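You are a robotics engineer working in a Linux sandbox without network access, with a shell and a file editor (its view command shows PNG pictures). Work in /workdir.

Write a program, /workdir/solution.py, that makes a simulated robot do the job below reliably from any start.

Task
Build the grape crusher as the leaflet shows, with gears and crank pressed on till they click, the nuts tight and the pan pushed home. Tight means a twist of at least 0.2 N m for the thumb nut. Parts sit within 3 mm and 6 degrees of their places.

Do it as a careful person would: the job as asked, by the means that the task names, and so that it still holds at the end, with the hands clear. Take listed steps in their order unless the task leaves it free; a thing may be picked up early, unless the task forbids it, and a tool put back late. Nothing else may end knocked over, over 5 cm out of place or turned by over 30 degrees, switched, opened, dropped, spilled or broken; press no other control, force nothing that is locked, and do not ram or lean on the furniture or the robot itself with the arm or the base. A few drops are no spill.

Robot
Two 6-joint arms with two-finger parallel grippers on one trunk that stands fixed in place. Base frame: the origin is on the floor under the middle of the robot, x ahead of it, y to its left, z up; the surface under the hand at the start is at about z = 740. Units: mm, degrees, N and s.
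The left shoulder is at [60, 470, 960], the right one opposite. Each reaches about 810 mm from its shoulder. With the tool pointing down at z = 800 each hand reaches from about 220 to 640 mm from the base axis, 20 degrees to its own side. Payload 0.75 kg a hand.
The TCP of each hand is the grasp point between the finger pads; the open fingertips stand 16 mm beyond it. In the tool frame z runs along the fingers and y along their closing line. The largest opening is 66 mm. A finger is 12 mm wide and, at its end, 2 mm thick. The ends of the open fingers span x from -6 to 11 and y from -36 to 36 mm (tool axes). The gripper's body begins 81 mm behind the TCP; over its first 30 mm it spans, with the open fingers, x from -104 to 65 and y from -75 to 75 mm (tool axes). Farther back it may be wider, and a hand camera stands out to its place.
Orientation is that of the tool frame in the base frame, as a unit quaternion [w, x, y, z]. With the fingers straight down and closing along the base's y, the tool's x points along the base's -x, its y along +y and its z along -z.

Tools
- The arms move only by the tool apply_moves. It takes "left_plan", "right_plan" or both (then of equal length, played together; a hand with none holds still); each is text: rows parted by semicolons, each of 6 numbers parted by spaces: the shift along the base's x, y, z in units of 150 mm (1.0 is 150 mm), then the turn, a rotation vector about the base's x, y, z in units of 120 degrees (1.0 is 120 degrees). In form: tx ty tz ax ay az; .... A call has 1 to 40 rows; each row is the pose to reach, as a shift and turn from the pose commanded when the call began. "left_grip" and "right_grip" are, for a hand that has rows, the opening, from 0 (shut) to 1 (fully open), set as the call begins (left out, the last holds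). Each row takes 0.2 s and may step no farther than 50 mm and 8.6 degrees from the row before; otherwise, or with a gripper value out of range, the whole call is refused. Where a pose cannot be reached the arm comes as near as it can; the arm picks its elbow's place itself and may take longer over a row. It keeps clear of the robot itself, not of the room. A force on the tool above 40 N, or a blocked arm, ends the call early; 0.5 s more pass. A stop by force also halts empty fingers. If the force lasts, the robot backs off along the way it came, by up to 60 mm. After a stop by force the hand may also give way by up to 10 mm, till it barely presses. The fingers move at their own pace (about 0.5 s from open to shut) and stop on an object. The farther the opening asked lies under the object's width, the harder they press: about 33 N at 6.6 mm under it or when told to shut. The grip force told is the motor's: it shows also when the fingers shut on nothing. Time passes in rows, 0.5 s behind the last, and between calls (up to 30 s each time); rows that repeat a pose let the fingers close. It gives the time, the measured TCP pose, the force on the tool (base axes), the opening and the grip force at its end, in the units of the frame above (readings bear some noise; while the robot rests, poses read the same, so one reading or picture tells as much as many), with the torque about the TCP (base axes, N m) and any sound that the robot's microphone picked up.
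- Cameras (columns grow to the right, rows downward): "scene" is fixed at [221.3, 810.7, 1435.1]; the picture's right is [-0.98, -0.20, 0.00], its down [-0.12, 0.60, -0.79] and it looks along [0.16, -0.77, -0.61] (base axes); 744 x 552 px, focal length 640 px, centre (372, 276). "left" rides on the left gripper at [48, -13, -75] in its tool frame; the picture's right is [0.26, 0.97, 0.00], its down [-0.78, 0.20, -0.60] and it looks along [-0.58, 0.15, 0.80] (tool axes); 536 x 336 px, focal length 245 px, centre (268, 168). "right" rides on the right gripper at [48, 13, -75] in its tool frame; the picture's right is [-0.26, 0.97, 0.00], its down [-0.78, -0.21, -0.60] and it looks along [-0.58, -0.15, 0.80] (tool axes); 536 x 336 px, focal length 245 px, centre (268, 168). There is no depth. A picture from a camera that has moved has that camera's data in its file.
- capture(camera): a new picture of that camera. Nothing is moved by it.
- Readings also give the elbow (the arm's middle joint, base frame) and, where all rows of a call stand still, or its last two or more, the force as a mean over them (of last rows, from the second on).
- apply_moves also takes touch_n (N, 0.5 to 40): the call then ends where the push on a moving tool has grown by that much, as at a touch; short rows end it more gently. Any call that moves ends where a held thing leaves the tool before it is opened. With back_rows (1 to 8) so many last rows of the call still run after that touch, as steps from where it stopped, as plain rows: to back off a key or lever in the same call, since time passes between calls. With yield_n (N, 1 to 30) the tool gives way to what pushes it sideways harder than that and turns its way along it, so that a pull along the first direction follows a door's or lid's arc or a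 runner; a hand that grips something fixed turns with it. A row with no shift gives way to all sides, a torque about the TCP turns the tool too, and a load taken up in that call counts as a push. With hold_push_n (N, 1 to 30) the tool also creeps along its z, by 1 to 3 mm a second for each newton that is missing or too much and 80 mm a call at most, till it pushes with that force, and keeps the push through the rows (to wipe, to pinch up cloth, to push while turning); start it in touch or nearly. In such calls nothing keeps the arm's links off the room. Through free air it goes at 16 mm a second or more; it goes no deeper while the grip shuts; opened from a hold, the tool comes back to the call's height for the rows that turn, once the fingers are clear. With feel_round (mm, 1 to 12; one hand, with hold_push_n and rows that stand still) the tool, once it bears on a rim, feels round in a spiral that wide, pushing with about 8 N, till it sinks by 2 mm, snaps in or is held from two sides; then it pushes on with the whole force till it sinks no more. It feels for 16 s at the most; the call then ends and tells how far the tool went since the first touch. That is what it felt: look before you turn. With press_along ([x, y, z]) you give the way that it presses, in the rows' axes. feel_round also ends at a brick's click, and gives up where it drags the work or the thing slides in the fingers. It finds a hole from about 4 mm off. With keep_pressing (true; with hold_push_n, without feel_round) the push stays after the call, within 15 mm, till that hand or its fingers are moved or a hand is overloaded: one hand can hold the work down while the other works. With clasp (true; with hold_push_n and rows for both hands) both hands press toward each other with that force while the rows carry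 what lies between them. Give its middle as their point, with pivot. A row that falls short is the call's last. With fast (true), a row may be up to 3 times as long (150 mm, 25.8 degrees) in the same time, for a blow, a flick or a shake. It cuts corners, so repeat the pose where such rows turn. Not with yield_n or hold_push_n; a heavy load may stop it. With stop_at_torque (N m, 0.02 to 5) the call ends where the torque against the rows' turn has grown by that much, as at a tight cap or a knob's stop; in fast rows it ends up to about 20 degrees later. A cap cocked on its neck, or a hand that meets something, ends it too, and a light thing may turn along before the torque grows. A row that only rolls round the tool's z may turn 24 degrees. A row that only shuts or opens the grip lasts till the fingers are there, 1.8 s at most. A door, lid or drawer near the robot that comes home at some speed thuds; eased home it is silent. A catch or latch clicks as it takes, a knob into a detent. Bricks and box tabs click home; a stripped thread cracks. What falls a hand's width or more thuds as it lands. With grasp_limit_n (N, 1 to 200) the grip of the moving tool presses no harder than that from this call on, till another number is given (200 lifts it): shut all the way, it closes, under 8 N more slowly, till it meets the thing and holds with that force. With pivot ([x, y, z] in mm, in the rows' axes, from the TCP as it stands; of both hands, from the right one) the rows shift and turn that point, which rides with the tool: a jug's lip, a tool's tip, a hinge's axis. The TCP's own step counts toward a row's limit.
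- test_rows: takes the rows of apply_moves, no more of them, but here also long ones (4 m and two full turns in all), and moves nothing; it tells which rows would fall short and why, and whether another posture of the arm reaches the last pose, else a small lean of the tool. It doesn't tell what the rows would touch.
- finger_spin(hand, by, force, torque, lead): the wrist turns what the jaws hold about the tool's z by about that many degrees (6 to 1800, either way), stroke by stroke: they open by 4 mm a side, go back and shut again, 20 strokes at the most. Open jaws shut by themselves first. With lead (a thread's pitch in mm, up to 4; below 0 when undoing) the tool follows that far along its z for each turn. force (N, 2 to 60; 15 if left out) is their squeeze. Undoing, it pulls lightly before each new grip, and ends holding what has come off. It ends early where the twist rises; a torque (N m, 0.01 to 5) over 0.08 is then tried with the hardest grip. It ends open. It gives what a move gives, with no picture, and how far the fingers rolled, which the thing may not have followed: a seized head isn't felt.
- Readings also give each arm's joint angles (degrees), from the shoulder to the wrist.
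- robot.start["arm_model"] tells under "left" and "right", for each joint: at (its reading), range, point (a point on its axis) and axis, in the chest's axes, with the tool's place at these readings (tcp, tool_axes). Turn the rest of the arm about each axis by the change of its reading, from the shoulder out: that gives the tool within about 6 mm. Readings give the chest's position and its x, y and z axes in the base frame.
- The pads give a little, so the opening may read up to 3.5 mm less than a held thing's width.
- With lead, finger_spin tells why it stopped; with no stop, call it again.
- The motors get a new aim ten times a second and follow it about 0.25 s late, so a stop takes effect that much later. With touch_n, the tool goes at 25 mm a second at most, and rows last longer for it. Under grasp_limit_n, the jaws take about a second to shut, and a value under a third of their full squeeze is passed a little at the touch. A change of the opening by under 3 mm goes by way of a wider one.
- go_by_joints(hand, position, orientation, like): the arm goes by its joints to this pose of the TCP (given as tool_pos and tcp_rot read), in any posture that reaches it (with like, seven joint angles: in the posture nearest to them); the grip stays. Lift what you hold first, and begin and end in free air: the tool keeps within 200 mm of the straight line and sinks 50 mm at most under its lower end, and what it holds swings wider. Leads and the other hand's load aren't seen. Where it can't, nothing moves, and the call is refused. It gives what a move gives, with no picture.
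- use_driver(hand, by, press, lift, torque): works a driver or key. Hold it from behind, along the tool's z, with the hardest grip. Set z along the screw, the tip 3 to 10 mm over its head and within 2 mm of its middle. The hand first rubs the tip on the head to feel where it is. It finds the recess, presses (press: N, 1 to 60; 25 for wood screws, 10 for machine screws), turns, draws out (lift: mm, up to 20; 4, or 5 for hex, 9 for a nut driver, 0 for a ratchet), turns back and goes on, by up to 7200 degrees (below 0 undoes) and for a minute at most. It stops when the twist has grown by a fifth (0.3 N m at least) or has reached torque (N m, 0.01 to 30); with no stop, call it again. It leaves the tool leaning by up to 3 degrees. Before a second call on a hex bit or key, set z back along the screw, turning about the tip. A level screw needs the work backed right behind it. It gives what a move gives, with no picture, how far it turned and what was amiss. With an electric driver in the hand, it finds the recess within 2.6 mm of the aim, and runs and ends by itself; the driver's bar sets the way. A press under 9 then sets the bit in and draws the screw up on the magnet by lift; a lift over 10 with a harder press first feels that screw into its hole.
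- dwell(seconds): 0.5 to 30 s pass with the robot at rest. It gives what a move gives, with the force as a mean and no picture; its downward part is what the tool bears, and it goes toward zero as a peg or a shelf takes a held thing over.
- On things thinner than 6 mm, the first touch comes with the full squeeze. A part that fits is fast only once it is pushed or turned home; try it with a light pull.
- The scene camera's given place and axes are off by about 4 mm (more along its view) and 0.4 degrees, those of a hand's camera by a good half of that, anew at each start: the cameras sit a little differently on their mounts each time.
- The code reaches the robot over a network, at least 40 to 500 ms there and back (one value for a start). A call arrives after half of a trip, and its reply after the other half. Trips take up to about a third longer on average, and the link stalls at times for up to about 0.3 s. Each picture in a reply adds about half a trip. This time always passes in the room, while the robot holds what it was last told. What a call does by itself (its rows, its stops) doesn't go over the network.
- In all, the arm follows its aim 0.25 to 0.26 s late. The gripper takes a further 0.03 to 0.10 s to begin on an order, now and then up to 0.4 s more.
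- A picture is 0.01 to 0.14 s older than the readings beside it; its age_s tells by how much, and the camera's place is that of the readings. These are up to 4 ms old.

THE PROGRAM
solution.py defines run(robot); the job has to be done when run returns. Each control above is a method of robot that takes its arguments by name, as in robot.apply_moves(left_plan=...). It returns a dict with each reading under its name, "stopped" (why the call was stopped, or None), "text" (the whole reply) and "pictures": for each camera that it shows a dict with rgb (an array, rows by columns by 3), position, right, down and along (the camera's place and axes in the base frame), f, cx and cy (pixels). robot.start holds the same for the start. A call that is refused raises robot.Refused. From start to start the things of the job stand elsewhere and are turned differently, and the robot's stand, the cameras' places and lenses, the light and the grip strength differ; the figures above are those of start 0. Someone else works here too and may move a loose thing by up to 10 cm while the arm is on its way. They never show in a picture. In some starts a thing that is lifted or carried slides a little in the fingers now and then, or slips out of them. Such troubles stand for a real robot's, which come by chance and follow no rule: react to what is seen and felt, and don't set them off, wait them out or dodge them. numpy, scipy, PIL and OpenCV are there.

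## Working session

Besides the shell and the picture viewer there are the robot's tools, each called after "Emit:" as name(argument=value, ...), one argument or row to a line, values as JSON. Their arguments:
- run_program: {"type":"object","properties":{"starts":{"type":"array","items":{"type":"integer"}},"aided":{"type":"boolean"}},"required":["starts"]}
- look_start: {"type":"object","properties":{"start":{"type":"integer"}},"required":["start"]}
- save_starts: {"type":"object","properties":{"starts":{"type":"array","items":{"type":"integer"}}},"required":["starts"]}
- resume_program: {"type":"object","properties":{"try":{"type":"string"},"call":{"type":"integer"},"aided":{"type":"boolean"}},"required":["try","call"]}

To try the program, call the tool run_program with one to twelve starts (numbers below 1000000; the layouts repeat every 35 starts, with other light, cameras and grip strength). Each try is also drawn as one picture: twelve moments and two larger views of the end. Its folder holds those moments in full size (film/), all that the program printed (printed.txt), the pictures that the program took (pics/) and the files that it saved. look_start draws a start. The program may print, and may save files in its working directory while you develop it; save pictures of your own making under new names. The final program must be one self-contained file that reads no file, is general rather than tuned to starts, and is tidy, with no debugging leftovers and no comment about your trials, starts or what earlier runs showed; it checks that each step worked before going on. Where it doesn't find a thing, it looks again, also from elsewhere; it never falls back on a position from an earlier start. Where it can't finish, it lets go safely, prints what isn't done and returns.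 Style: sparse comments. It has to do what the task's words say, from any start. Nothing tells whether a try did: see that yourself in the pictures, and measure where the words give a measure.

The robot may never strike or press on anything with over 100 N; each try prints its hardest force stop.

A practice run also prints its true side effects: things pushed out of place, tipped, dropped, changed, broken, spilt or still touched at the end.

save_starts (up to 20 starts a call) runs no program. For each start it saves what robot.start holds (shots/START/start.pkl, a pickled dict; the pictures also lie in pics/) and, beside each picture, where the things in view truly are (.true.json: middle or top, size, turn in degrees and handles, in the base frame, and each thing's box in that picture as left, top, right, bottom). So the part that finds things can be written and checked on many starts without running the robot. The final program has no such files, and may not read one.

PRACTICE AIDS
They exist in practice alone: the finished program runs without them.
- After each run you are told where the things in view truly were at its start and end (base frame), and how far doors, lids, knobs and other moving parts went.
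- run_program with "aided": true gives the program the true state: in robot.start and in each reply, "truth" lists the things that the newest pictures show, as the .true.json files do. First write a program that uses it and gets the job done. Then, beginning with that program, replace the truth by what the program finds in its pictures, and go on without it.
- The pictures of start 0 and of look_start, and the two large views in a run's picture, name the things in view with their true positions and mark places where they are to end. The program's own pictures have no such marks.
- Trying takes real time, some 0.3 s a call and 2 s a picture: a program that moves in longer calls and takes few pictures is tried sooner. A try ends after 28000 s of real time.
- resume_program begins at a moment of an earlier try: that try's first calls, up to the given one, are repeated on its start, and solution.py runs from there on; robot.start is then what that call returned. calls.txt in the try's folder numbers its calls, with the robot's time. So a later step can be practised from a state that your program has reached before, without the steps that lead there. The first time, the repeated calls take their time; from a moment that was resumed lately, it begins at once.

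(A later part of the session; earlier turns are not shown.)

```bash
cd /workdir && cat src/d_view.py src/e_calib.py
```

```text
# ---------------------------------------------------------------- pictures

class View:
    """A picture with its camera's pose (camera to base)."""

    def __init__(self, pic):
        self.rgb = np.asarray(pic['rgb'])
        self.f, self.c = pic['f'], np.array([pic['cx'] - 0.5, pic['cy'] - 0.5])
        U, _, Vt = np.linalg.svd(np.array([pic['right'], pic['down'], pic['along']], float).T)
        self.T = pose(U @ Vt, pic['position'])
        self.h, self.w = self.rgb.shape[:2]
        self.free = np.ones((self.h, self.w), bool)
        self.beside = self.free
        self.fingers = []
        self.img = cv2.GaussianBlur(self.rgb.astype(np.float32), (0, 0), 0.6)
        self.maps = {}

    @property
    def eye(self):
        return self.T[:3, 3]

    def pixel(self, Q):
        return Q[..., :2] / np.maximum(Q[..., 2:], 1.0) * self.f + self.c

    def project(self, P):
        return self.pixel(put(inv(self.T), P))

    def rays(self, uv):
        uv = (np.asarray(uv, float) - self.c) / self.f
        return np.concatenate([uv, np.ones_like(uv[..., :1])], -1) @ self.T[:3, :3].T

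    def on_plane(self, uv, z):
        d = self.rays(uv)
        return self.eye + d * ((z - self.eye[2]) / d[..., 2:])

    def clear(self, uv, mask=None):
        u, v = np.rint(uv[..., 0]).astype(int), np.rint(uv[..., 1]).astype(int)
        inside = (u >= 3) & (u < self.w - 3) & (v >= 3) & (v < self.h - 3)
        return inside & (self.free if mask is None else mask)[np.clip(v, 0, self.h - 1), np.clip(u, 0, self.w - 1)]

    def sample(self, uv, img=None):
        uv = uv.astype(np.float32)
        return cv2.remap(self.img if img is None else img, uv[..., 0], uv[..., 1], cv2.INTER_LINEAR, borderMode=cv2.BORDER_REPLICATE)

    def cover(self, things, grow=0):
        """The pixels that these (shape, pose) pairs cover."""
        mask = np.zeros((self.h, self.w), np.uint8)
        for shape, T in things:
            C = inv(self.T) @ T
            for S in shape.solids:
                Q = put(C, S)
                ahead = Q[:, 2] > 5
                if not ahead.any():
                    continue
                A, B = Q[ahead, None], Q[None, ~ahead]
                cut = A + (B - A) * (A[..., 2:] - 5) / (A[..., 2:] - B[..., 2:])
                uv = np.clip(self.pixel(np.vstack([Q[ahead], cut.reshape(-1, 3)])), -3e4, 3e4)
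                cv2.fillConvexPoly(mask, cv2.convexHull(np.rint(uv * 8).astype(np.int32)), 1, shift=3)
        return (cv2.dilate(mask, disc(grow)) if grow else mask) > 0

    def set_fingers(self, tool, width):
        self.fingers = [(FINGER, tool @ L) for L in jaws(width)]
        mask = self.cover(self.fingers).astype(np.uint8)
        self.free = cv2.dilate(mask, disc(3)) == 0
        self.beside = self.free | (cv2.erode(mask, disc(3)) > 0)

    def place(self, T):
        change = T @ inv(self.T)
        self.T, self.fingers = T, [(s, change @ F) for s, F in self.fingers]

    def edge_power(self):
        """How surely each pixel lies on an edge, and twice the direction across it."""
        gx, gy = (cv2.Sobel(self.img, cv2.CV_32F, k, 1 - k, scale=0.2) for k in (1, 0))
        xx, yy, xy = (gx * gx).sum(2), (gy * gy).sum(2), (gx * gy).sum(2)
        size = np.sqrt((xx + yy) / (self.img.mean(2) / 200 + 0.15))
        return size ** 2 / (size ** 2 + 16.0 ** 2) * (size > 0.75 * cv2.dilate(size, disc(1))) * self.beside, np.arctan2(2 * xy, xx - yy)

    def edge_maps(self, blur):
        """For eight directions, how much more edge there is near each pixel than is usual around it."""
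        if blur not in self.maps:
            power, way = self.edge_power()
            maps = []
            for k in range(8):
                e = (power * np.maximum(np.cos(way - k * np.pi / 4), 0) ** 3).astype(np.float32)
                e = cv2.GaussianBlur(cv2.dilate(e, disc(blur)), (0, 0), 0.4 + 0.4 * blur)
                maps.append(e - 0.6 * cv2.GaussianBlur(e, (0, 0), 3 + 3 * blur))
            self.maps[blur] = np.array(maps)
        return self.maps[blur]


def disc(r):
    return cv2.getStructuringElement(cv2.MORPH_ELLIPSE, (2 * r + 1, 2 * r + 1))


def jaws(width):
    return [at(0, width / 2, 0), pose(np.diag([1, -1, 1.0]), [0, -width / 2, 0])]


def find_edges(view, uv, normal, reach, mask=None):
    """Along each normal, the offsets in pixels and the strengths of the three strongest steps in colour."""
    s = np.arange(-reach - 1.5, reach + 1.6, 0.5)
    line = uv[:, None] + normal[:, None] * s[:, None]
    side = normal[:, None, ::-1] * [1, -1]
    strip = sum(view.sample(line + side * k) for k in (-1.2, 0, 1.2)) / 3
    step = np.linalg.norm(strip[:, 3:] - strip[:, :-3], axis=2)
    step /= np.sqrt((strip[:, 3:] + strip[:, :-3]).mean(2) / 200 + 0.15)
    a, b, c = step[:, :-2], step[:, 1:-1], step[:, 2:]
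    where = (s[2:-3] + 0.25) + 0.25 * (a - c) / np.minimum(a - 2 * b + c, -1e-6)
    peak = (b > a) & (b >= c) & view.clear(line[:, 2:-3], mask)
    power = np.where(peak, b * b / (b * b + 14.0 ** 2) * (0.7 + 0.3 * np.minimum(b / 60, 1)), 0)
    best = np.argsort(-power, axis=1)[:, :3]
    return np.clip(np.take_along_axis(where, best, 1), -99, 99), np.take_along_axis(power, best, 1)


def nearest_edge(error, power, sigma):
    """Each sample's likely edge offset, and how far to trust it."""
    like = power ** 2 * np.exp(-0.5 * (error / sigma) ** 2)
    total = like.sum(1)
    return (like * error).sum(1) / (total + 1e-12), total / (total + 0.08)


class Sight:
    """The edge samples of a shape that a view shows."""

    def __init__(self, view, shape, T, others=(), near=False):
        self.view, self.shape = view, shape
        self.mask = view.beside if near else view.free
        i, outline = shape.seen(put(inv(T), view.eye))
        Q = put(inv(view.T) @ T, shape.P[i])
        ok = (Q[:, 2] > 8) & view.clear(view.pixel(Q), self.mask)
        self.whole = max(shape.length[i].sum(), 1e-6)
        for other, U in list(others) + (view.fingers if near else []):
            to, centre = put(T, shape.mid) - view.eye, put(U, other.mid) - view.eye
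            miss = centre - to * np.clip(centre @ to / (to @ to), 0, 1)
            if ok.any() and norm(miss) < shape.radius + other.radius:
                ok[ok] = ~other.hides(put(inv(U), view.eye), put(inv(U) @ T, shape.P[i[ok]]), 0.5 if other is FINGER else -0.6)
        self.i, self.outline = i[ok], outline[ok]
        self.share = shape.length[self.i].sum() / self.whole

    def lines(self, T):
        """Each sample's place in the camera's frame, its pixel, its normal and its length in pixels."""
        C = inv(self.view.T) @ T
        Q = put(C, self.shape.P[self.i])
        uv = self.view.pixel(Q)
        along = (self.view.pixel(Q + 0.1 * self.shape.T[self.i] @ C[:3, :3].T) - uv) * 10
        return Q, uv, unit(along)[:, ::-1] * [1, -1], np.linalg.norm(along, axis=1) * self.shape.length[self.i]

    def terms(self, T, sigma):
        """Normal equations for a change of pose, the share of the edges that are found, and their length in pixels."""
        if len(self.i) < 4:
            return np.zeros((6, 6)), np.zeros(6), 0.0, 0.0
        view = self.view
        Q, uv, n, size = self.lines(T)
        error, trust = nearest_edge(*find_edges(view, uv, n, max(3, round(2.5 * sigma)), self.mask), sigma)
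        a = (np.c_[n, -(n * Q[:, :2]).sum(1) / Q[:, 2]] * view.f / Q[:, 2:]) @ view.T[:3, :3].T
        J = np.hstack([np.cross(self.shape.P[self.i] @ T[:3, :3].T, a) * math.pi / 180, a])
        size = np.minimum(size, 14) * np.where(self.outline, 1, 0.6)
        w = trust * size / (8 * sigma ** 2)
        return J.T @ (J * w[:, None]), J.T @ (w * error), trust @ size / size.sum(), size.sum()

    def scores(self, T, shifts, blur):
        """How well these edges lie on the picture's after each shift in pixels."""
        if len(self.i) < 8:
            return np.zeros(len(shifts))
        _, uv, n, size = self.lines(T)
        size = np.minimum(size, 14) * np.where(self.outline, 1, 0.6)
        pick = np.searchsorted(np.cumsum(size), (np.arange(100) + 0.5) / 100 * size.sum())
        k = np.rint(np.arctan2(n[pick, 1], n[pick, 0]) * 8 / np.pi).astype(int) % 8
        u, v = (np.clip(np.rint(uv[pick, j, None] + shifts[:, j]).astype(int), 0, end - 1) for j, end in enumerate((self.view.w, self.view.h)))
        return self.view.edge_maps(blur)[k[:, None], v, u].mean(0)


def lattice(*axes):
    return np.stack(np.meshgrid(*axes, indexing='ij'), -1).reshape(-1, len(axes)).astype(float)


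def rank(shape, views, guesses, shifts, blur, others=(), near=False):
    """The guesses, each moved by the shift that suits all views best, the likeliest first."""
    middle = put(guesses[0], shape.mid)
    cloud = middle + lattice(*[np.linspace(-1, 1, 5) * shape.radius] * 2, [0, shape.radius / 3])
    before = [[(o, U) for o, U in others if o.hides(put(inv(U), v.eye), put(inv(U), cloud), -0.6).any()] for v in views]
    pixels = [v.project(middle + shifts) - v.project(middle) for v in views]
    found = []
    for T in guesses:
        sights = [Sight(v, shape, T, o, near) for v, o in zip(views, before)]
        score = sum(s.scores(T, uv, blur) * s.share for s, uv in zip(sights, pixels)) / (sum(s.share for s in sights) + 0.1)
        found.append((score.max(), shifted(T, shifts[score.argmax()])))
    return [T for _, T in sorted(found, key=lambda f: -f[0])]


class Fit:
    """A shape's pose fitted to the edges in some views, from a guess with covariance doubt."""

    def __init__(self, shape, views, T, doubt, sigmas=(3, 2, 1.4, 1, 0.8, 0.8), others=(), near=False, prior=None, slack=spread(0.12, 0.3)):
        prior = T if prior is None else prior
        loose, own = np.linalg.inv(doubt), slack
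        offsets = np.zeros((len(views), 6))
        for n, sigma in enumerate(sigmas):
            if n % 3 == 0:
                sights = [Sight(v, shape, T, others, near) for v in views]
            terms = [s.terms(moved(T, d), sigma) for s, d in zip(sights, offsets)]
            soft = [np.linalg.inv(np.eye(6) + t[0] @ own) for t in terms]
            pulls = [t[1] + t[0] @ d for t, d in zip(terms, offsets)]
            self.info = sum(S @ t[0] for S, t in zip(soft, terms))
            pull = sum(S @ g for S, g in zip(soft, pulls))
            step = np.linalg.solve(self.info + loose, pull + loose @ gap(prior, T))
            offsets = np.array([own @ S @ (g - t[0] @ step) for S, g, t in zip(soft, pulls, terms)])
            self.pull = pull - self.info @ step
            T = moved(T, step)
        self.T, self.doubt = T, np.linalg.inv(self.info + loose)
        self.size = sum(t[3] for t in terms)
        self.support = sum(t[2] * t[3] for t in terms) / max(self.size, 1e-6)
        self.share = max(s.share for s in sights)
        self.sights = sights
        d = gap(T, prior)
        self.strain = d @ loose @ d


# ---------------------------------------------------------------- where the hands and cameras truly are

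def nominal_mount(h):
    s = SIDE[h]
    along = unit([-0.577, -0.1527 * s, 0.8024])
    right = unit(np.cross(along, Z))
    return pose(np.array([right, np.cross(along, right), along]).T, [47.75, 12.7 * s, -75.3])


class Calibration:
    """Joint offsets, sag, bases and camera mounts, and the fixtures' places, fitted to all that was seen."""

    ARM = np.r_[1.5, 1.5, 1.5, 3, 3, 3, 0.7, 0.7, 0.7, 0.7, 0.1, 0.1, 0.1, 2.5, 2.5, 2.5, 0.2, 0.2, 0.2, 1.5, 1.5, 2.5]
    AT = {'left': 0, 'right': 22, 'frame': 44, 'roller board': 47, 'hopper board': 50}

    def __init__(self):
        self.sigma = np.r_[self.ARM, self.ARM, 30, 30, 4, np.tile([2.5, 2.5, 0.8], 2)]
        self.x = np.zeros(len(self.sigma))
        self.cov = np.diag(self.sigma ** 2)
        self.base = {h: nominal_mount(h) for h in SIDE}
        self.seen = []

    def offsets(self, h, q, x):
        a = x[self.AT[h]:]
        return a[:6] + np.r_[0, a[6:10], 0] * leverage(h, q)

    def stand(self, h, x):
        d = x[self.AT[h] + 10:self.AT[h] + 16]
        return shifted(about(shoulder(h), rmat(d[:3])), d[3:])

    def tool(self, h, q, x=None):
        x = self.x if x is None else x
        return self.stand(h, x) @ fk(h, q + self.offsets(h, q, x))

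    def roughly(self, h, T):
        return ik(h, inv(self.stand(h, self.x)) @ T) - self.x[self.AT[h]:self.AT[h] + 6]

    def joints(self, h, T):
        """The readings at which the tool truly is at T."""
        q = ik(h, inv(self.stand(h, self.x)) @ T)
        if not np.isfinite(q).all():
            raise Trouble('a pose is out of reach')
        return q - self.offsets(h, q - self.offsets(h, q, self.x), self.x)

    def mount(self, h, x=None):
        d = (self.x if x is None else x)[self.AT[h] + 16:self.AT[h] + 22]
        return self.base[h] @ pose(rmat(d[:3]), d[3:])

    def camera(self, h, q, x=None):
        return self.tool(h, q, x) @ self.mount(h, x)

    def fixture(self, name, x=None):
        d = (self.x if x is None else x)[self.AT[name]:]
        return moved(self.base[name], np.array([0, 0, d[2], d[0], d[1], 0]))

    def relative(self, camera, q, name, x):
        if name == 'fingers':
            return inv(self.mount(camera, x))
        return inv(self.camera(camera, q, x)) @ self.fixture(name, x)

    def slopes(self, camera, q, name, eye):
        """How the pose at which a camera at eye would find a thing changes with each unknown."""
        T = eye @ self.relative(camera, q, name, self.x)
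        J = np.zeros((6, len(self.x)))
        k = self.AT[camera]
        columns = list(range(k, k + 22))
        for j in columns[16:] if name == 'fingers' else columns + [self.AT[name] + i for i in range(3)]:
            x = self.x.copy()
            x[j] += 0.01
            J[:, j] = gap(eye @ self.relative(camera, q, name, x), T) / 0.01
        return T, J

    def expect(self, view, name):
        T, J = self.slopes(view.hand, view.q, name, view.T)
        return T, J @ self.cov @ J.T + spread(0.12, 0.3)

    def add(self, view, name, fit):
        """Takes in a fit of a fixture or the fingers. Each is linearised where it is added, and again by solve."""
        self.seen.append([view.hand, view.q, name, view.T, fit.T, fit.info, fit.pull, None])
        self.solve(1 if len(self.seen) > 12 else len(self.seen))

    def solve(self, latest):
        for _ in range(2):
            H, g = np.diag(self.sigma ** -2.0), np.zeros(len(self.x))
            for n, item in enumerate(self.seen):
                camera, q, name, eye, found, info, pull, _ = item
                if n >= len(self.seen) - latest:
                    T, J = self.slopes(camera, q, name, eye)
                    item[-1] = J.T @ info @ J, J.T @ (pull + info @ (gap(found, T) + J @ self.x))
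                H, g = H + item[-1][0], g + item[-1][1]
            self.cov = np.linalg.inv(H)
            self.x = self.cov @ g


def locate(view, shape, T, doubt, others=(), slack=spread(0.12, 0.3)):
    """Fits a shape whose place in the picture may be off by many pixels."""
    to = put(T, shape.mid) - view.eye
    lever = np.hstack([np.cross(np.eye(3), put(T, shape.mid) - T[:3, 3]).T * math.pi / 180, np.eye(3)])
    across = view.T[:3, :2].T @ lever
    wide = math.sqrt(np.linalg.eigvalsh(across @ doubt @ across.T)[-1]) * view.f / norm(to)
    roll = math.sqrt(unit(to) @ doubt[:3, :3] @ unit(to))
    if wide < 1.6 and roll < 0.8:
        return Fit(shape, [view], T, doubt, others=others, slack=slack)
    n = int(min(wide + 2, 25))
    sight, guesses, shifts = Sight(view, shape, T, others), [], lattice(*[np.arange(-n, n + 1) * 3] * 2)
    for a in np.arange(-round(roll), round(roll) + 1) * 2.5:
        U = about(view.eye, rot(unit(to), a)) @ T
        score = sight.scores(U, shifts, 3)
        ray = view.rays(view.project(put(T, shape.mid)) + shifts[score.argmax()])
        guesses.append((score.max(), about(view.eye, onto(to, ray)) @ U))
    guesses.sort(key=lambda g: -g[0])
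    fits = [Fit(shape, [view], U, doubt, (6, 5, 4, 3, 2.4, 2, 1.4, 1, 0.8), others, prior=T, slack=slack) for _, U in guesses[:3]]
    return max(fits, key=lambda f: f.support - 0.004 * f.strain)


def fit_fingers(view, cal, width):
    """Finds the camera's mount from the outlines of the open fingers."""
    T, doubt = cal.expect(view, 'fingers')
    pair = Shape([put(L, FINGER.solids[0]) for L in jaws(width)], 2)
    x, y, z = pair.P.T
    ridge = np.abs(y) - width / 2 > 0.3 * (16 - z)
    pair.keep((z > -30) & (x > 0) & ridge | (z > -50) & (x < 0) & ~ridge | (z > 15))
    fit = Fit(pair, [view], T, doubt, (10, 8, 6, 5, 4, 3, 2, 1.4, 1, 0.8, 0.8, 0.8), slack=spread(0.15, [0.2, 0.2, 0.9], view.T[:3, :3]))
    if fit.support > 0.45:
        cal.add(view, 'fingers', fit)
    return fit
```

```bash
cd /workdir && cat src/h_find.py src/i_loose.py
```

```text
# ---------------------------------------------------------------- finding things

CELLS = np.array([(x, y, TABLE + 12) for x in range(260, 780, 25) for y in range(-660, 530, 25) if math.hypot(x - 60, abs(y) - 470) < 750])
GRID = np.stack(np.mgrid[240:860:3, -700:620:3], -1).astype(float)


def footprints(votes, half, yaws, rim, count):
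    """The scores and poses of the rectangles on the grid that hold the most votes against a rim round them."""
    n = int((norm(half) + rim) / 3) + 1
    scores = []
    for yaw in yaws:
        out = (np.abs(np.stack(np.mgrid[-n:n + 1, -n:n + 1] * 3.0, -1) @ rot(Z, yaw)[:2, :2]) - half).max(2)
        inside, outside = out < 0, (out > rim / 3) & (out < rim)
        scores.append(cv2.filter2D(votes, -1, inside / inside.sum() - outside / max(outside.sum(), 1), borderType=cv2.BORDER_CONSTANT))
    best, yaw, found = np.max(scores, 0), np.argmax(scores, 0), []
    for _ in range(count):
        k = np.unravel_index(best.argmax(), best.shape)
        found.append((best[k], pose(rot(Z, yaws[yaw[k]]), [*GRID[k], TABLE])))
        best[(np.abs((GRID - GRID[k]) @ found[-1][1][:2, :2]) < half + 7).all(2)] = -9
    return found


class Finder(Bench):
    """Finds the fixtures and the loose parts."""

    def begin(self):
        for h, arm in self.arms.items():
            fit_fingers(self.view_of(arm, self.link.last['pictures'][h]), self.cal, arm.width)
        for arm in self.arms.values():
            arm.set_posture(arm.q)
        self.views, self.wood = [], {}
        self.find_frame()
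        self.find_leaflet()
        self.survey(self.views)
        self.find_boards()

    def find_frame(self):
        for h, y in (('left', -20), ('right', -80), ('left', 150), ('right', -250)):
            view = self.look_at(np.array([480, y, TABLE + 50]), 380, [self.arms[h]], slope=35)
            r, g, b = np.moveaxis(view.img, 2, 0)
            pixels = np.stack(np.meshgrid(np.arange(view.w), np.arange(view.h)), -1)
            green = (g > 1.15 * r + 3) & (g > 1.1 * b + 3) & view.free & (view.on_plane(pixels, TABLE + 50)[..., 0] < 700)
            n, labels, stats, middles = cv2.connectedComponentsWithStats(cv2.morphologyEx(green.astype(np.uint8), cv2.MORPH_CLOSE, disc(2)))
            if n < 2 or stats[1:, 4].max() < 2500:
                continue
            middle = view.on_plane(middles[1 + stats[1:, 4].argmax()], TABLE + 50)
            T = at(middle[0], middle[1], TABLE)
            for _ in range(4):
                T = shifted(T, middle - view.on_plane(pixels[view.cover([(FRAME, T)]) & view.free].mean(0), TABLE + 50))
            self.cal.base['frame'] = T
            self.frame = self.add('frame', FRAME, np.eye(4), 'frame')
            if self.calibrate(view):
                break
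            self.things.remove(self.frame)
        else:
            raise Trouble('the frame is not found')
        self.wall = self.frame.T[1, 3] + WALL
        self.leaflet = self.add('leaflet', LEAFLET, at(170, 0, 0), 'frame')
        self.views.append(view)
        for arm in sorted(self.arms.values(), key=lambda a: a.h != h):
            views = [view] if arm.h == h else []
            while len(views) < 3:
                views.append(self.look_at(put(self.frame.T, [0, 0, 80]), 360 - 55 * len(views), [arm], views, [self.frame]))
                self.views.append(views[-1])

    def survey(self, views):
        """Takes pictures till the whole table has been in sight."""
        need = np.ones(len(CELLS))
        for view in views:
            need[self.shown(view)] *= 0.3
        for arm in sorted(self.arms.values(), key=lambda a: -np.abs(a.q - PARKED).max()):
            mine = CELLS[:, 1] * SIDE[arm.h] < self.frame.T[1, 3] * SIDE[arm.h] + 40
            points = CELLS[mine][arm.dice.permutation(mine.sum())[:30]]
            T, q = (np.concatenate(a) for a in zip(*(self.viewpoints(arm.h, p, 330)[:2] for p in points)))
            keep = np.isfinite(strain(q)) & (T[:, 2, 3] > TABLE + 190)
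            T, q = T[keep], q[keep]
            model = [v for v in self.views if v.hand == arm.h][0]
            eyes = T @ self.cal.mount(arm.h)
            sees = np.array([self.shown(model, E, False) for E in eyes])
            for _ in range(9):
                effort = 1.5 + strain(q) + np.abs((q - arm.q) * [1, 1, 1, 0.6, 0.6, 0.5]).max(1) / 60
                top = [k for k in np.argsort(-(sees @ (need * mine)) / effort)[:30] if self.room(arm.h, T[k], 66, self.around(), 30) > 25]
                for k in top:
                    sees[k] = self.shown(model, eyes[k])
                k = max(top, key=lambda k: sees[k] @ (need * mine) / effort[k], default=None)
                if k is None or sees[k] @ (need * mine) < 6:
                    break
                self.travel(arm, T[k])
                views.append(self.snap(arm))
                need[self.shown(views[-1])] *= 0.1
                sees[k] = False
        return views

    def shown(self, view, eye=None, hiding=True):
        """Which cells of the table a view shows well, or would show from another place."""
        eye = view.T if eye is None else eye
        Q = put(inv(eye), CELLS)
        far = np.linalg.norm(Q, axis=1)
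        ok = view.clear(view.pixel(Q * [1.06, 1.1, 1])) & view.clear(view.pixel(Q)) & (Q[:, 2] > 50) & (Q[:, 2] < 390) & (eye[2, 3] - TABLE > 0.5 * far)
        for shape, T in self.around() if hiding else ():
            ok[ok] = ~shape.hides(put(inv(T), eye[:3, 3]), put(inv(T), CELLS[ok] + Z * 6))
        return ok

    def mosaic(self, views, z, hidden, paint):
        """The table from above at a height, from what paint makes of each view; it fades to zero where it was not seen."""
        total, colour = np.zeros(GRID.shape[:2]), 0
        for view in views:
            Q = put(inv(view.T), np.dstack([GRID, z + 0 * total]))
            uv, far = view.pixel(Q), np.linalg.norm(Q, axis=2)
            weight = view.clear(uv, view.free & ~view.cover(hidden, 2)) * (Q[..., 2] > 50) * ((view.eye[2] - TABLE) / far) ** 3 * (300 / far) ** 2
            colour += view.sample(uv, paint(view).astype(np.float32)) * weight
            total += weight
        return colour / (total + 0.02)

    def tints(self, view):
        """Lightness, blueness and purpleness against the table's wood."""
        if view.hand not in self.wood:
            seen = np.vstack([v.sample(v.project(CELLS[None, self.shown(v)]))[0] for v in self.views if v.hand == view.hand and self.shown(v).any()])
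            r, g, b = seen.T
            seen = seen[(r > 1.2 * b) & (r > 1.08 * g) & (2.2 * b > g)]
            self.wood[view.hand] = np.median(seen[seen[:, 1] > np.percentile(seen[:, 1], 55)], 0)
        if 'tints' not in view.maps:
            r, g, b = np.moveaxis(np.log((view.img + 6) / (self.wood[view.hand] + 6)), 2, 0)
            view.maps['tints'] = g, b - r, r + b - 2 * g
        return view.maps['tints']

    def find_leaflet(self):
        others, T, doubt = self.around(self.leaflet), self.frame.T @ at(198, 0, 0), spread([0.3, 0.3, 3], [20, 30, 2])
        views = sorted(self.views, key=lambda v: -Sight(v, LEAFLET, T, others).share)[:3]
        guesses = [locate(v, LEAFLET, T @ pose(rot(Z, a)), doubt, others).T for v in views for a in (-5, 0, 5)]
        fit = max((Fit(LEAFLET, views, U, doubt, (5, 4, 3, 2, 1.4, 1), others) for U in guesses), key=lambda f: f.support)
        if fit.support > 0.6:
            self.leaflet.put_at(fit.T, 'frame')

    def find_boards(self):
        def brown(view):
            _, blue, purple = self.tints(view)
            return np.clip((purple - 0.13) / 0.07, -1, 1) * (blue < 0.22) * (purple > -0.25)

        votes = self.mosaic(self.views, TABLE + 10, self.around(), brown)
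        for name, side in (('roller board', -1), ('hopper board', 1)):
            shape = FIXTURES[name]
            mine = (GRID[..., 1] - self.frame.T[1, 3]) * side > 0
            score, T = footprints(votes * mine, (shape.high - shape.mid)[:2], range(-16, 17), 0, 1)[0]
            if score < 0.3:
                raise Trouble('the %s is not found' % name)
            self.cal.base[name] = T @ at(*-shape.mid[:2], 0)
            self.add(name, shape, np.eye(4), name)
        for kind, (board, local) in ON_BOARDS.items():
            self.add(kind, SHAPES[kind], local, board, 'loose')
        for view in sorted(self.views, key=lambda v: -v.eye[2]):
            self.calibrate(view, ('roller board', 'hopper board'))
        self.refresh(*self.views)


# ---------------------------------------------------------------- the loose parts

COUNT = {'hopper': 1, 'pan': 1, 'bar': 2, 'nut': 4, 'block': 4}
ALIKE = [('hopper',), ('pan',), ('bar',), ('nut', 'block')]
NEAR = {'hopper': 270, 'pan': 240, 'bar': 225, 'nut': 150, 'block': 150}
SIDES_UP = {'hopper': [(Z, 180)], 'pan': [(Z, 360)], 'bar': [(Z, 180), (-Z, 180), (X, 360)],
            'block': [(Z, 180), (-Z, 180), (X, 360), (Y, 360)], 'nut': [(Z, 1), (-Z, 1), (X, 360), (unit([-5, 0, 6.4]), 360)]}
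OUTLINE = {'hopper': 1000, 'pan': 650, 'bar': 820, 'block': 190, 'nut': 140}
FOOT = {'hopper': ((57, 90), 30), 'pan': ((50, 45), 30), 'bar': ((7, 88), 14), 'nut': ((11, 11), 18), 'block': ((11, 11), 18)}


def ramp(v, a, b):
    return np.clip((v - a) / (b - a), 0, 1)


def likeness(kind, light, blue, purple):
    """How much a colour is like that of a kind of part."""
    if kind == 'nut':
        return ramp(purple, -0.1, -0.35)
    if kind == 'block':
        return ramp(blue, 0.1, 0.3) * ramp(light, -0.9, -0.5)
    if kind == 'bar':
        return ramp(blue, 0.05, 0.25) * ramp(light, -0.3, -0.7)
    return ramp(blue, 0.08, 0.25)


class Seeker(Finder):
    """Finds the loose parts and how they lie."""

    def laid(self, shape, R, place):
        """The pose of a shape let down on what is under a place."""
        T = pose(R, np.r_[place[:2], 0] - R @ shape.mid)
        P = put(T, shape.dots)
        return shifted(T, Z * (self.ground(P) - P[:, 2]).max())

    def merit(self, kind, fit):
        """How well a fit's edges and colours agree with its views."""
        inside, outside = [[0]], [[0]]
        for sight in fit.sights:
            view = sight.view
            if len(sight.i) > 8:
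                mask = view.cover([(sight.shape, fit.T)]).astype(np.uint8)
                like = likeness(kind, *self.tints(view))
                inside.append(like[(mask > 0) & view.free])
                outside.append(like[(cv2.dilate(mask, disc(5)) > cv2.dilate(mask, disc(1))) & view.free])
        usual = sum(OUTLINE[kind] * s.view.f / norm(s.view.eye - fit.T[:3, 3]) * s.share for s in fit.sights) + 20
        fit.colour = np.concatenate(inside).mean() - np.concatenate(outside).mean()
        P = put(fit.T, SHAPES[kind].dots)
        afloat = abs((P[:, 2] - self.ground(P)).min())
        return (fit.support - 0.4) * math.sqrt(fit.size / usual) + 0.3 * fit.colour - 0.015 * np.clip(afloat - 2, 0, 8)

    def lying(self, kind, views, place, others, reach=9, yaws=None, keep=6, thorough=True):
        """Fits a part that lies near a place; yaws is a footprint's heading, if that is known."""
        shape, guesses = SHAPES[kind], []
        for up, period in SIDES_UP[kind]:
            headings = np.arange(0, period, 15 if shape.radius < 30 else 6)
            if yaws is not None:
                headings = [yaws + a + b for a in range(0, period, 180) for b in (-3, 0, 3)]
            guesses += [self.laid(shape, rot(Z, a) @ onto(up, Z), place) for a in headings]
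        fit = self.best(kind, views, guesses, reach, others, keep)
        level = np.ptp(self.ground(fit.T[:3, 3] + ring(2, 0, shape.radius + 4))) == 0
        if thorough and shape.radius < 30 and fit.support > 0.4 and (fit.support < 0.7 or not level):
            n = 110 if kind == 'block' else 220
            z, a = 1 - (2 * np.arange(n) + 1) / n, np.arange(n) * 2.39996
            ups = np.c_[np.sqrt(1 - z * z) * np.cos(a), np.sqrt(1 - z * z) * np.sin(a), z]
            turns = [onto(Z, up) @ rot(Z, a) for up in ups for a in range(0, 180 if kind == 'block' else 1, 20)]
            other = self.best(kind, views, [self.laid(shape, R, fit.T[:3, 3]) for R in turns], 7.5, others, 16)
            fit = other if other.merit > fit.merit + 0.02 else fit
        return fit

    def best(self, kind, views, guesses, reach, others, keep):
        shape = SHAPES[kind]
        scale = np.mean([v.f / norm(v.eye - guesses[0][:3, 3]) for v in views])
        blur = 3 if shape.radius > 30 else 2 if scale > 1.2 else 1
        steps = np.arange(-reach, reach + 0.1, reach / math.ceil(reach * scale / blur / 1.3))
        guesses = rank(shape, views, guesses, lattice(steps, steps, [-6, -3, 0, 3]), blur, others)[:keep]
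        sigmas = (5, 4, 3, 2.4, 2, 1.4, 1, 0.8, 0.8) if blur == 3 else (2.4, 2, 1.4, 1.4, 1, 1, 0.8, 0.8, 0.8)
        fits = [Fit(shape, views, T, spread([5, 2, 5] if kind == 'bar' else 10, 4, T[:3, :3]), sigmas, others) for T in guesses]
        for fit in fits:
            fit.kind, fit.merit = kind, self.merit(kind, fit)
        return max(fits, key=lambda f: f.merit)

    def spot(self, kinds, views, count):
        """The likeliest parts of some kinds in some views, among what no known thing explains."""
        def paint(view):
            like = np.max([likeness(k, *self.tints(view)) for k in kinds], 0)
            return like if len(kinds) == 1 else 0.6 * like + 0.5 * cv2.GaussianBlur(view.edge_power()[0], (0, 0), 1.5)

        def cloth(view):
            _, blue, purple = self.tints(view)
            return (blue > 0.6) | (purple < -0.25)

        kind, others, z = kinds[0], self.around(), self.ground(np.dstack([GRID, GRID[..., 0]])) + 10
        hidden = [(t.shape, t.T) for t in self.things if t.state != 'held' and not t.kind.endswith('board')]
        votes = self.mosaic(views, z, hidden, paint) * (GRID[..., 0] > self.frame.T[0, 3] - 250) * (GRID[..., 1] > self.wall)
        if len(kinds) > 1:
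            patches = cv2.morphologyEx((self.mosaic(views, z, hidden, cloth) > 0.35).astype(np.uint8), cv2.MORPH_CLOSE, disc(7))
            votes *= 1 - 0.8 * cv2.dilate(cv2.erode(patches, disc(8)), disc(18))
        half, rim = FOOT[kind]
        yaws, fits = {'bar': range(0, 180, 3), 'nut': [0]}.get(kind, range(0, 180, 10)), []
        for score, T in footprints(votes, np.array(half), yaws, rim, count):
            T = self.laid(SHAPES[kind], T[:3, :3], T[:3, 3])
            clear = {v: Sight(v, SHAPES[kind], T, others).share * (v.eye[2] - TABLE) / norm(v.eye - T[:3, 3]) ** 2 for v in views}
            good = [v for v in sorted(views, key=lambda v: -clear[v])[:3] if clear[v] > 0.4 * max(clear.values())]
            if score > 0.12 and good:
                reach, yaw = {'bar': 24, 'pan': 30, 'hopper': 24}.get(kind, 7), rvec(T[:3, :3])[2] if kind == 'bar' else None
                fit = max((self.lying(k, good, put(T, SHAPES[kind].mid), others, reach, yaw, 4, False) for k in kinds), key=lambda f: f.merit)
                fits.append((fit.merit + 0.4 * score, fit))
        return [fit for _, fit in sorted(fits, key=lambda f: -f[0])]

    def inspect(self, kinds, T, thing=None):
        """Takes two close looks at a place and fits the part that lies there, if one does."""
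        shape, views = SHAPES[kinds[0]], []
        middle = put(T, shape.mid)
        for _ in range(2):
            views.append(self.look_at(middle, NEAR[kinds[0]], None, views, [thing], 60, min(shape.radius, 45)))
        self.refresh(*views)
        reach = {'bar': 36, 'pan': 24, 'hopper': 20}.get(kinds[0], 12)
        fit = max((self.lying(k, views, middle, self.around(thing), reach) for k in kinds), key=lambda f: f.merit)
        if fit.merit < 0.5 and fit.support > 0.5:
            views.append(self.look_at(put(fit.T, shape.mid), NEAR[kinds[0]], None, views, [thing], 45, min(shape.radius, 45)))
            fit = max((self.lying(k, views, put(fit.T, shape.mid), self.around(thing), reach) for k in kinds), key=lambda f: f.merit)
        return fit if fit.merit > (0.3 if fit.kind == 'bar' else 0.42) and fit.support > 0.55 else None

    def missing(self, kinds):
        return [k for k in kinds for _ in range(COUNT[k] - sum(t.kind == k for t in self.things))]

    def gather(self, views):
        """Adds the missing parts that these views show; a doubtful one gets a closer look."""
        def known(fit):
            return any(t.kind in COUNT and norm(t.T[:3, 3] - fit.T[:3, 3]) < 16 for t in self.things if t.state != 'held')

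        for kinds in ALIKE:
            for fit in self.spot(kinds, views, 2 * len(self.missing(kinds)) + 4) if self.missing(kinds) else ():
                if self.missing(kinds) and fit.merit > 0.1 and not known(fit):
                    if fit.merit < 0.5 or fit.kind not in self.missing(kinds):
                        fit = self.inspect(kinds, fit.T)
                    if fit and fit.kind in self.missing(kinds) and not known(fit):
                        self.add(fit.kind, SHAPES[fit.kind], fit.T, None, 'loose')

    def recover(self, place):
        """Looks for missing parts round a place, then all over the table."""
        place, views = np.r_[place[:2], TABLE + 10], []
        for attempt in range(5):
            if not self.missing(COUNT):
                return
            if attempt < 3:
                views.append(self.look_at(place, 330, None, views, (), 68, 70))
            self.gather(views if attempt < 3 else self.survey([]))
        if self.missing(COUNT):
            raise Trouble('not found: ' + ', '.join(self.missing(COUNT)))

    def take_stock(self):
        self.begin()
        self.gather(self.views)
        for _ in range(2):
            if self.missing(COUNT):
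                self.gather(self.survey([]))
```

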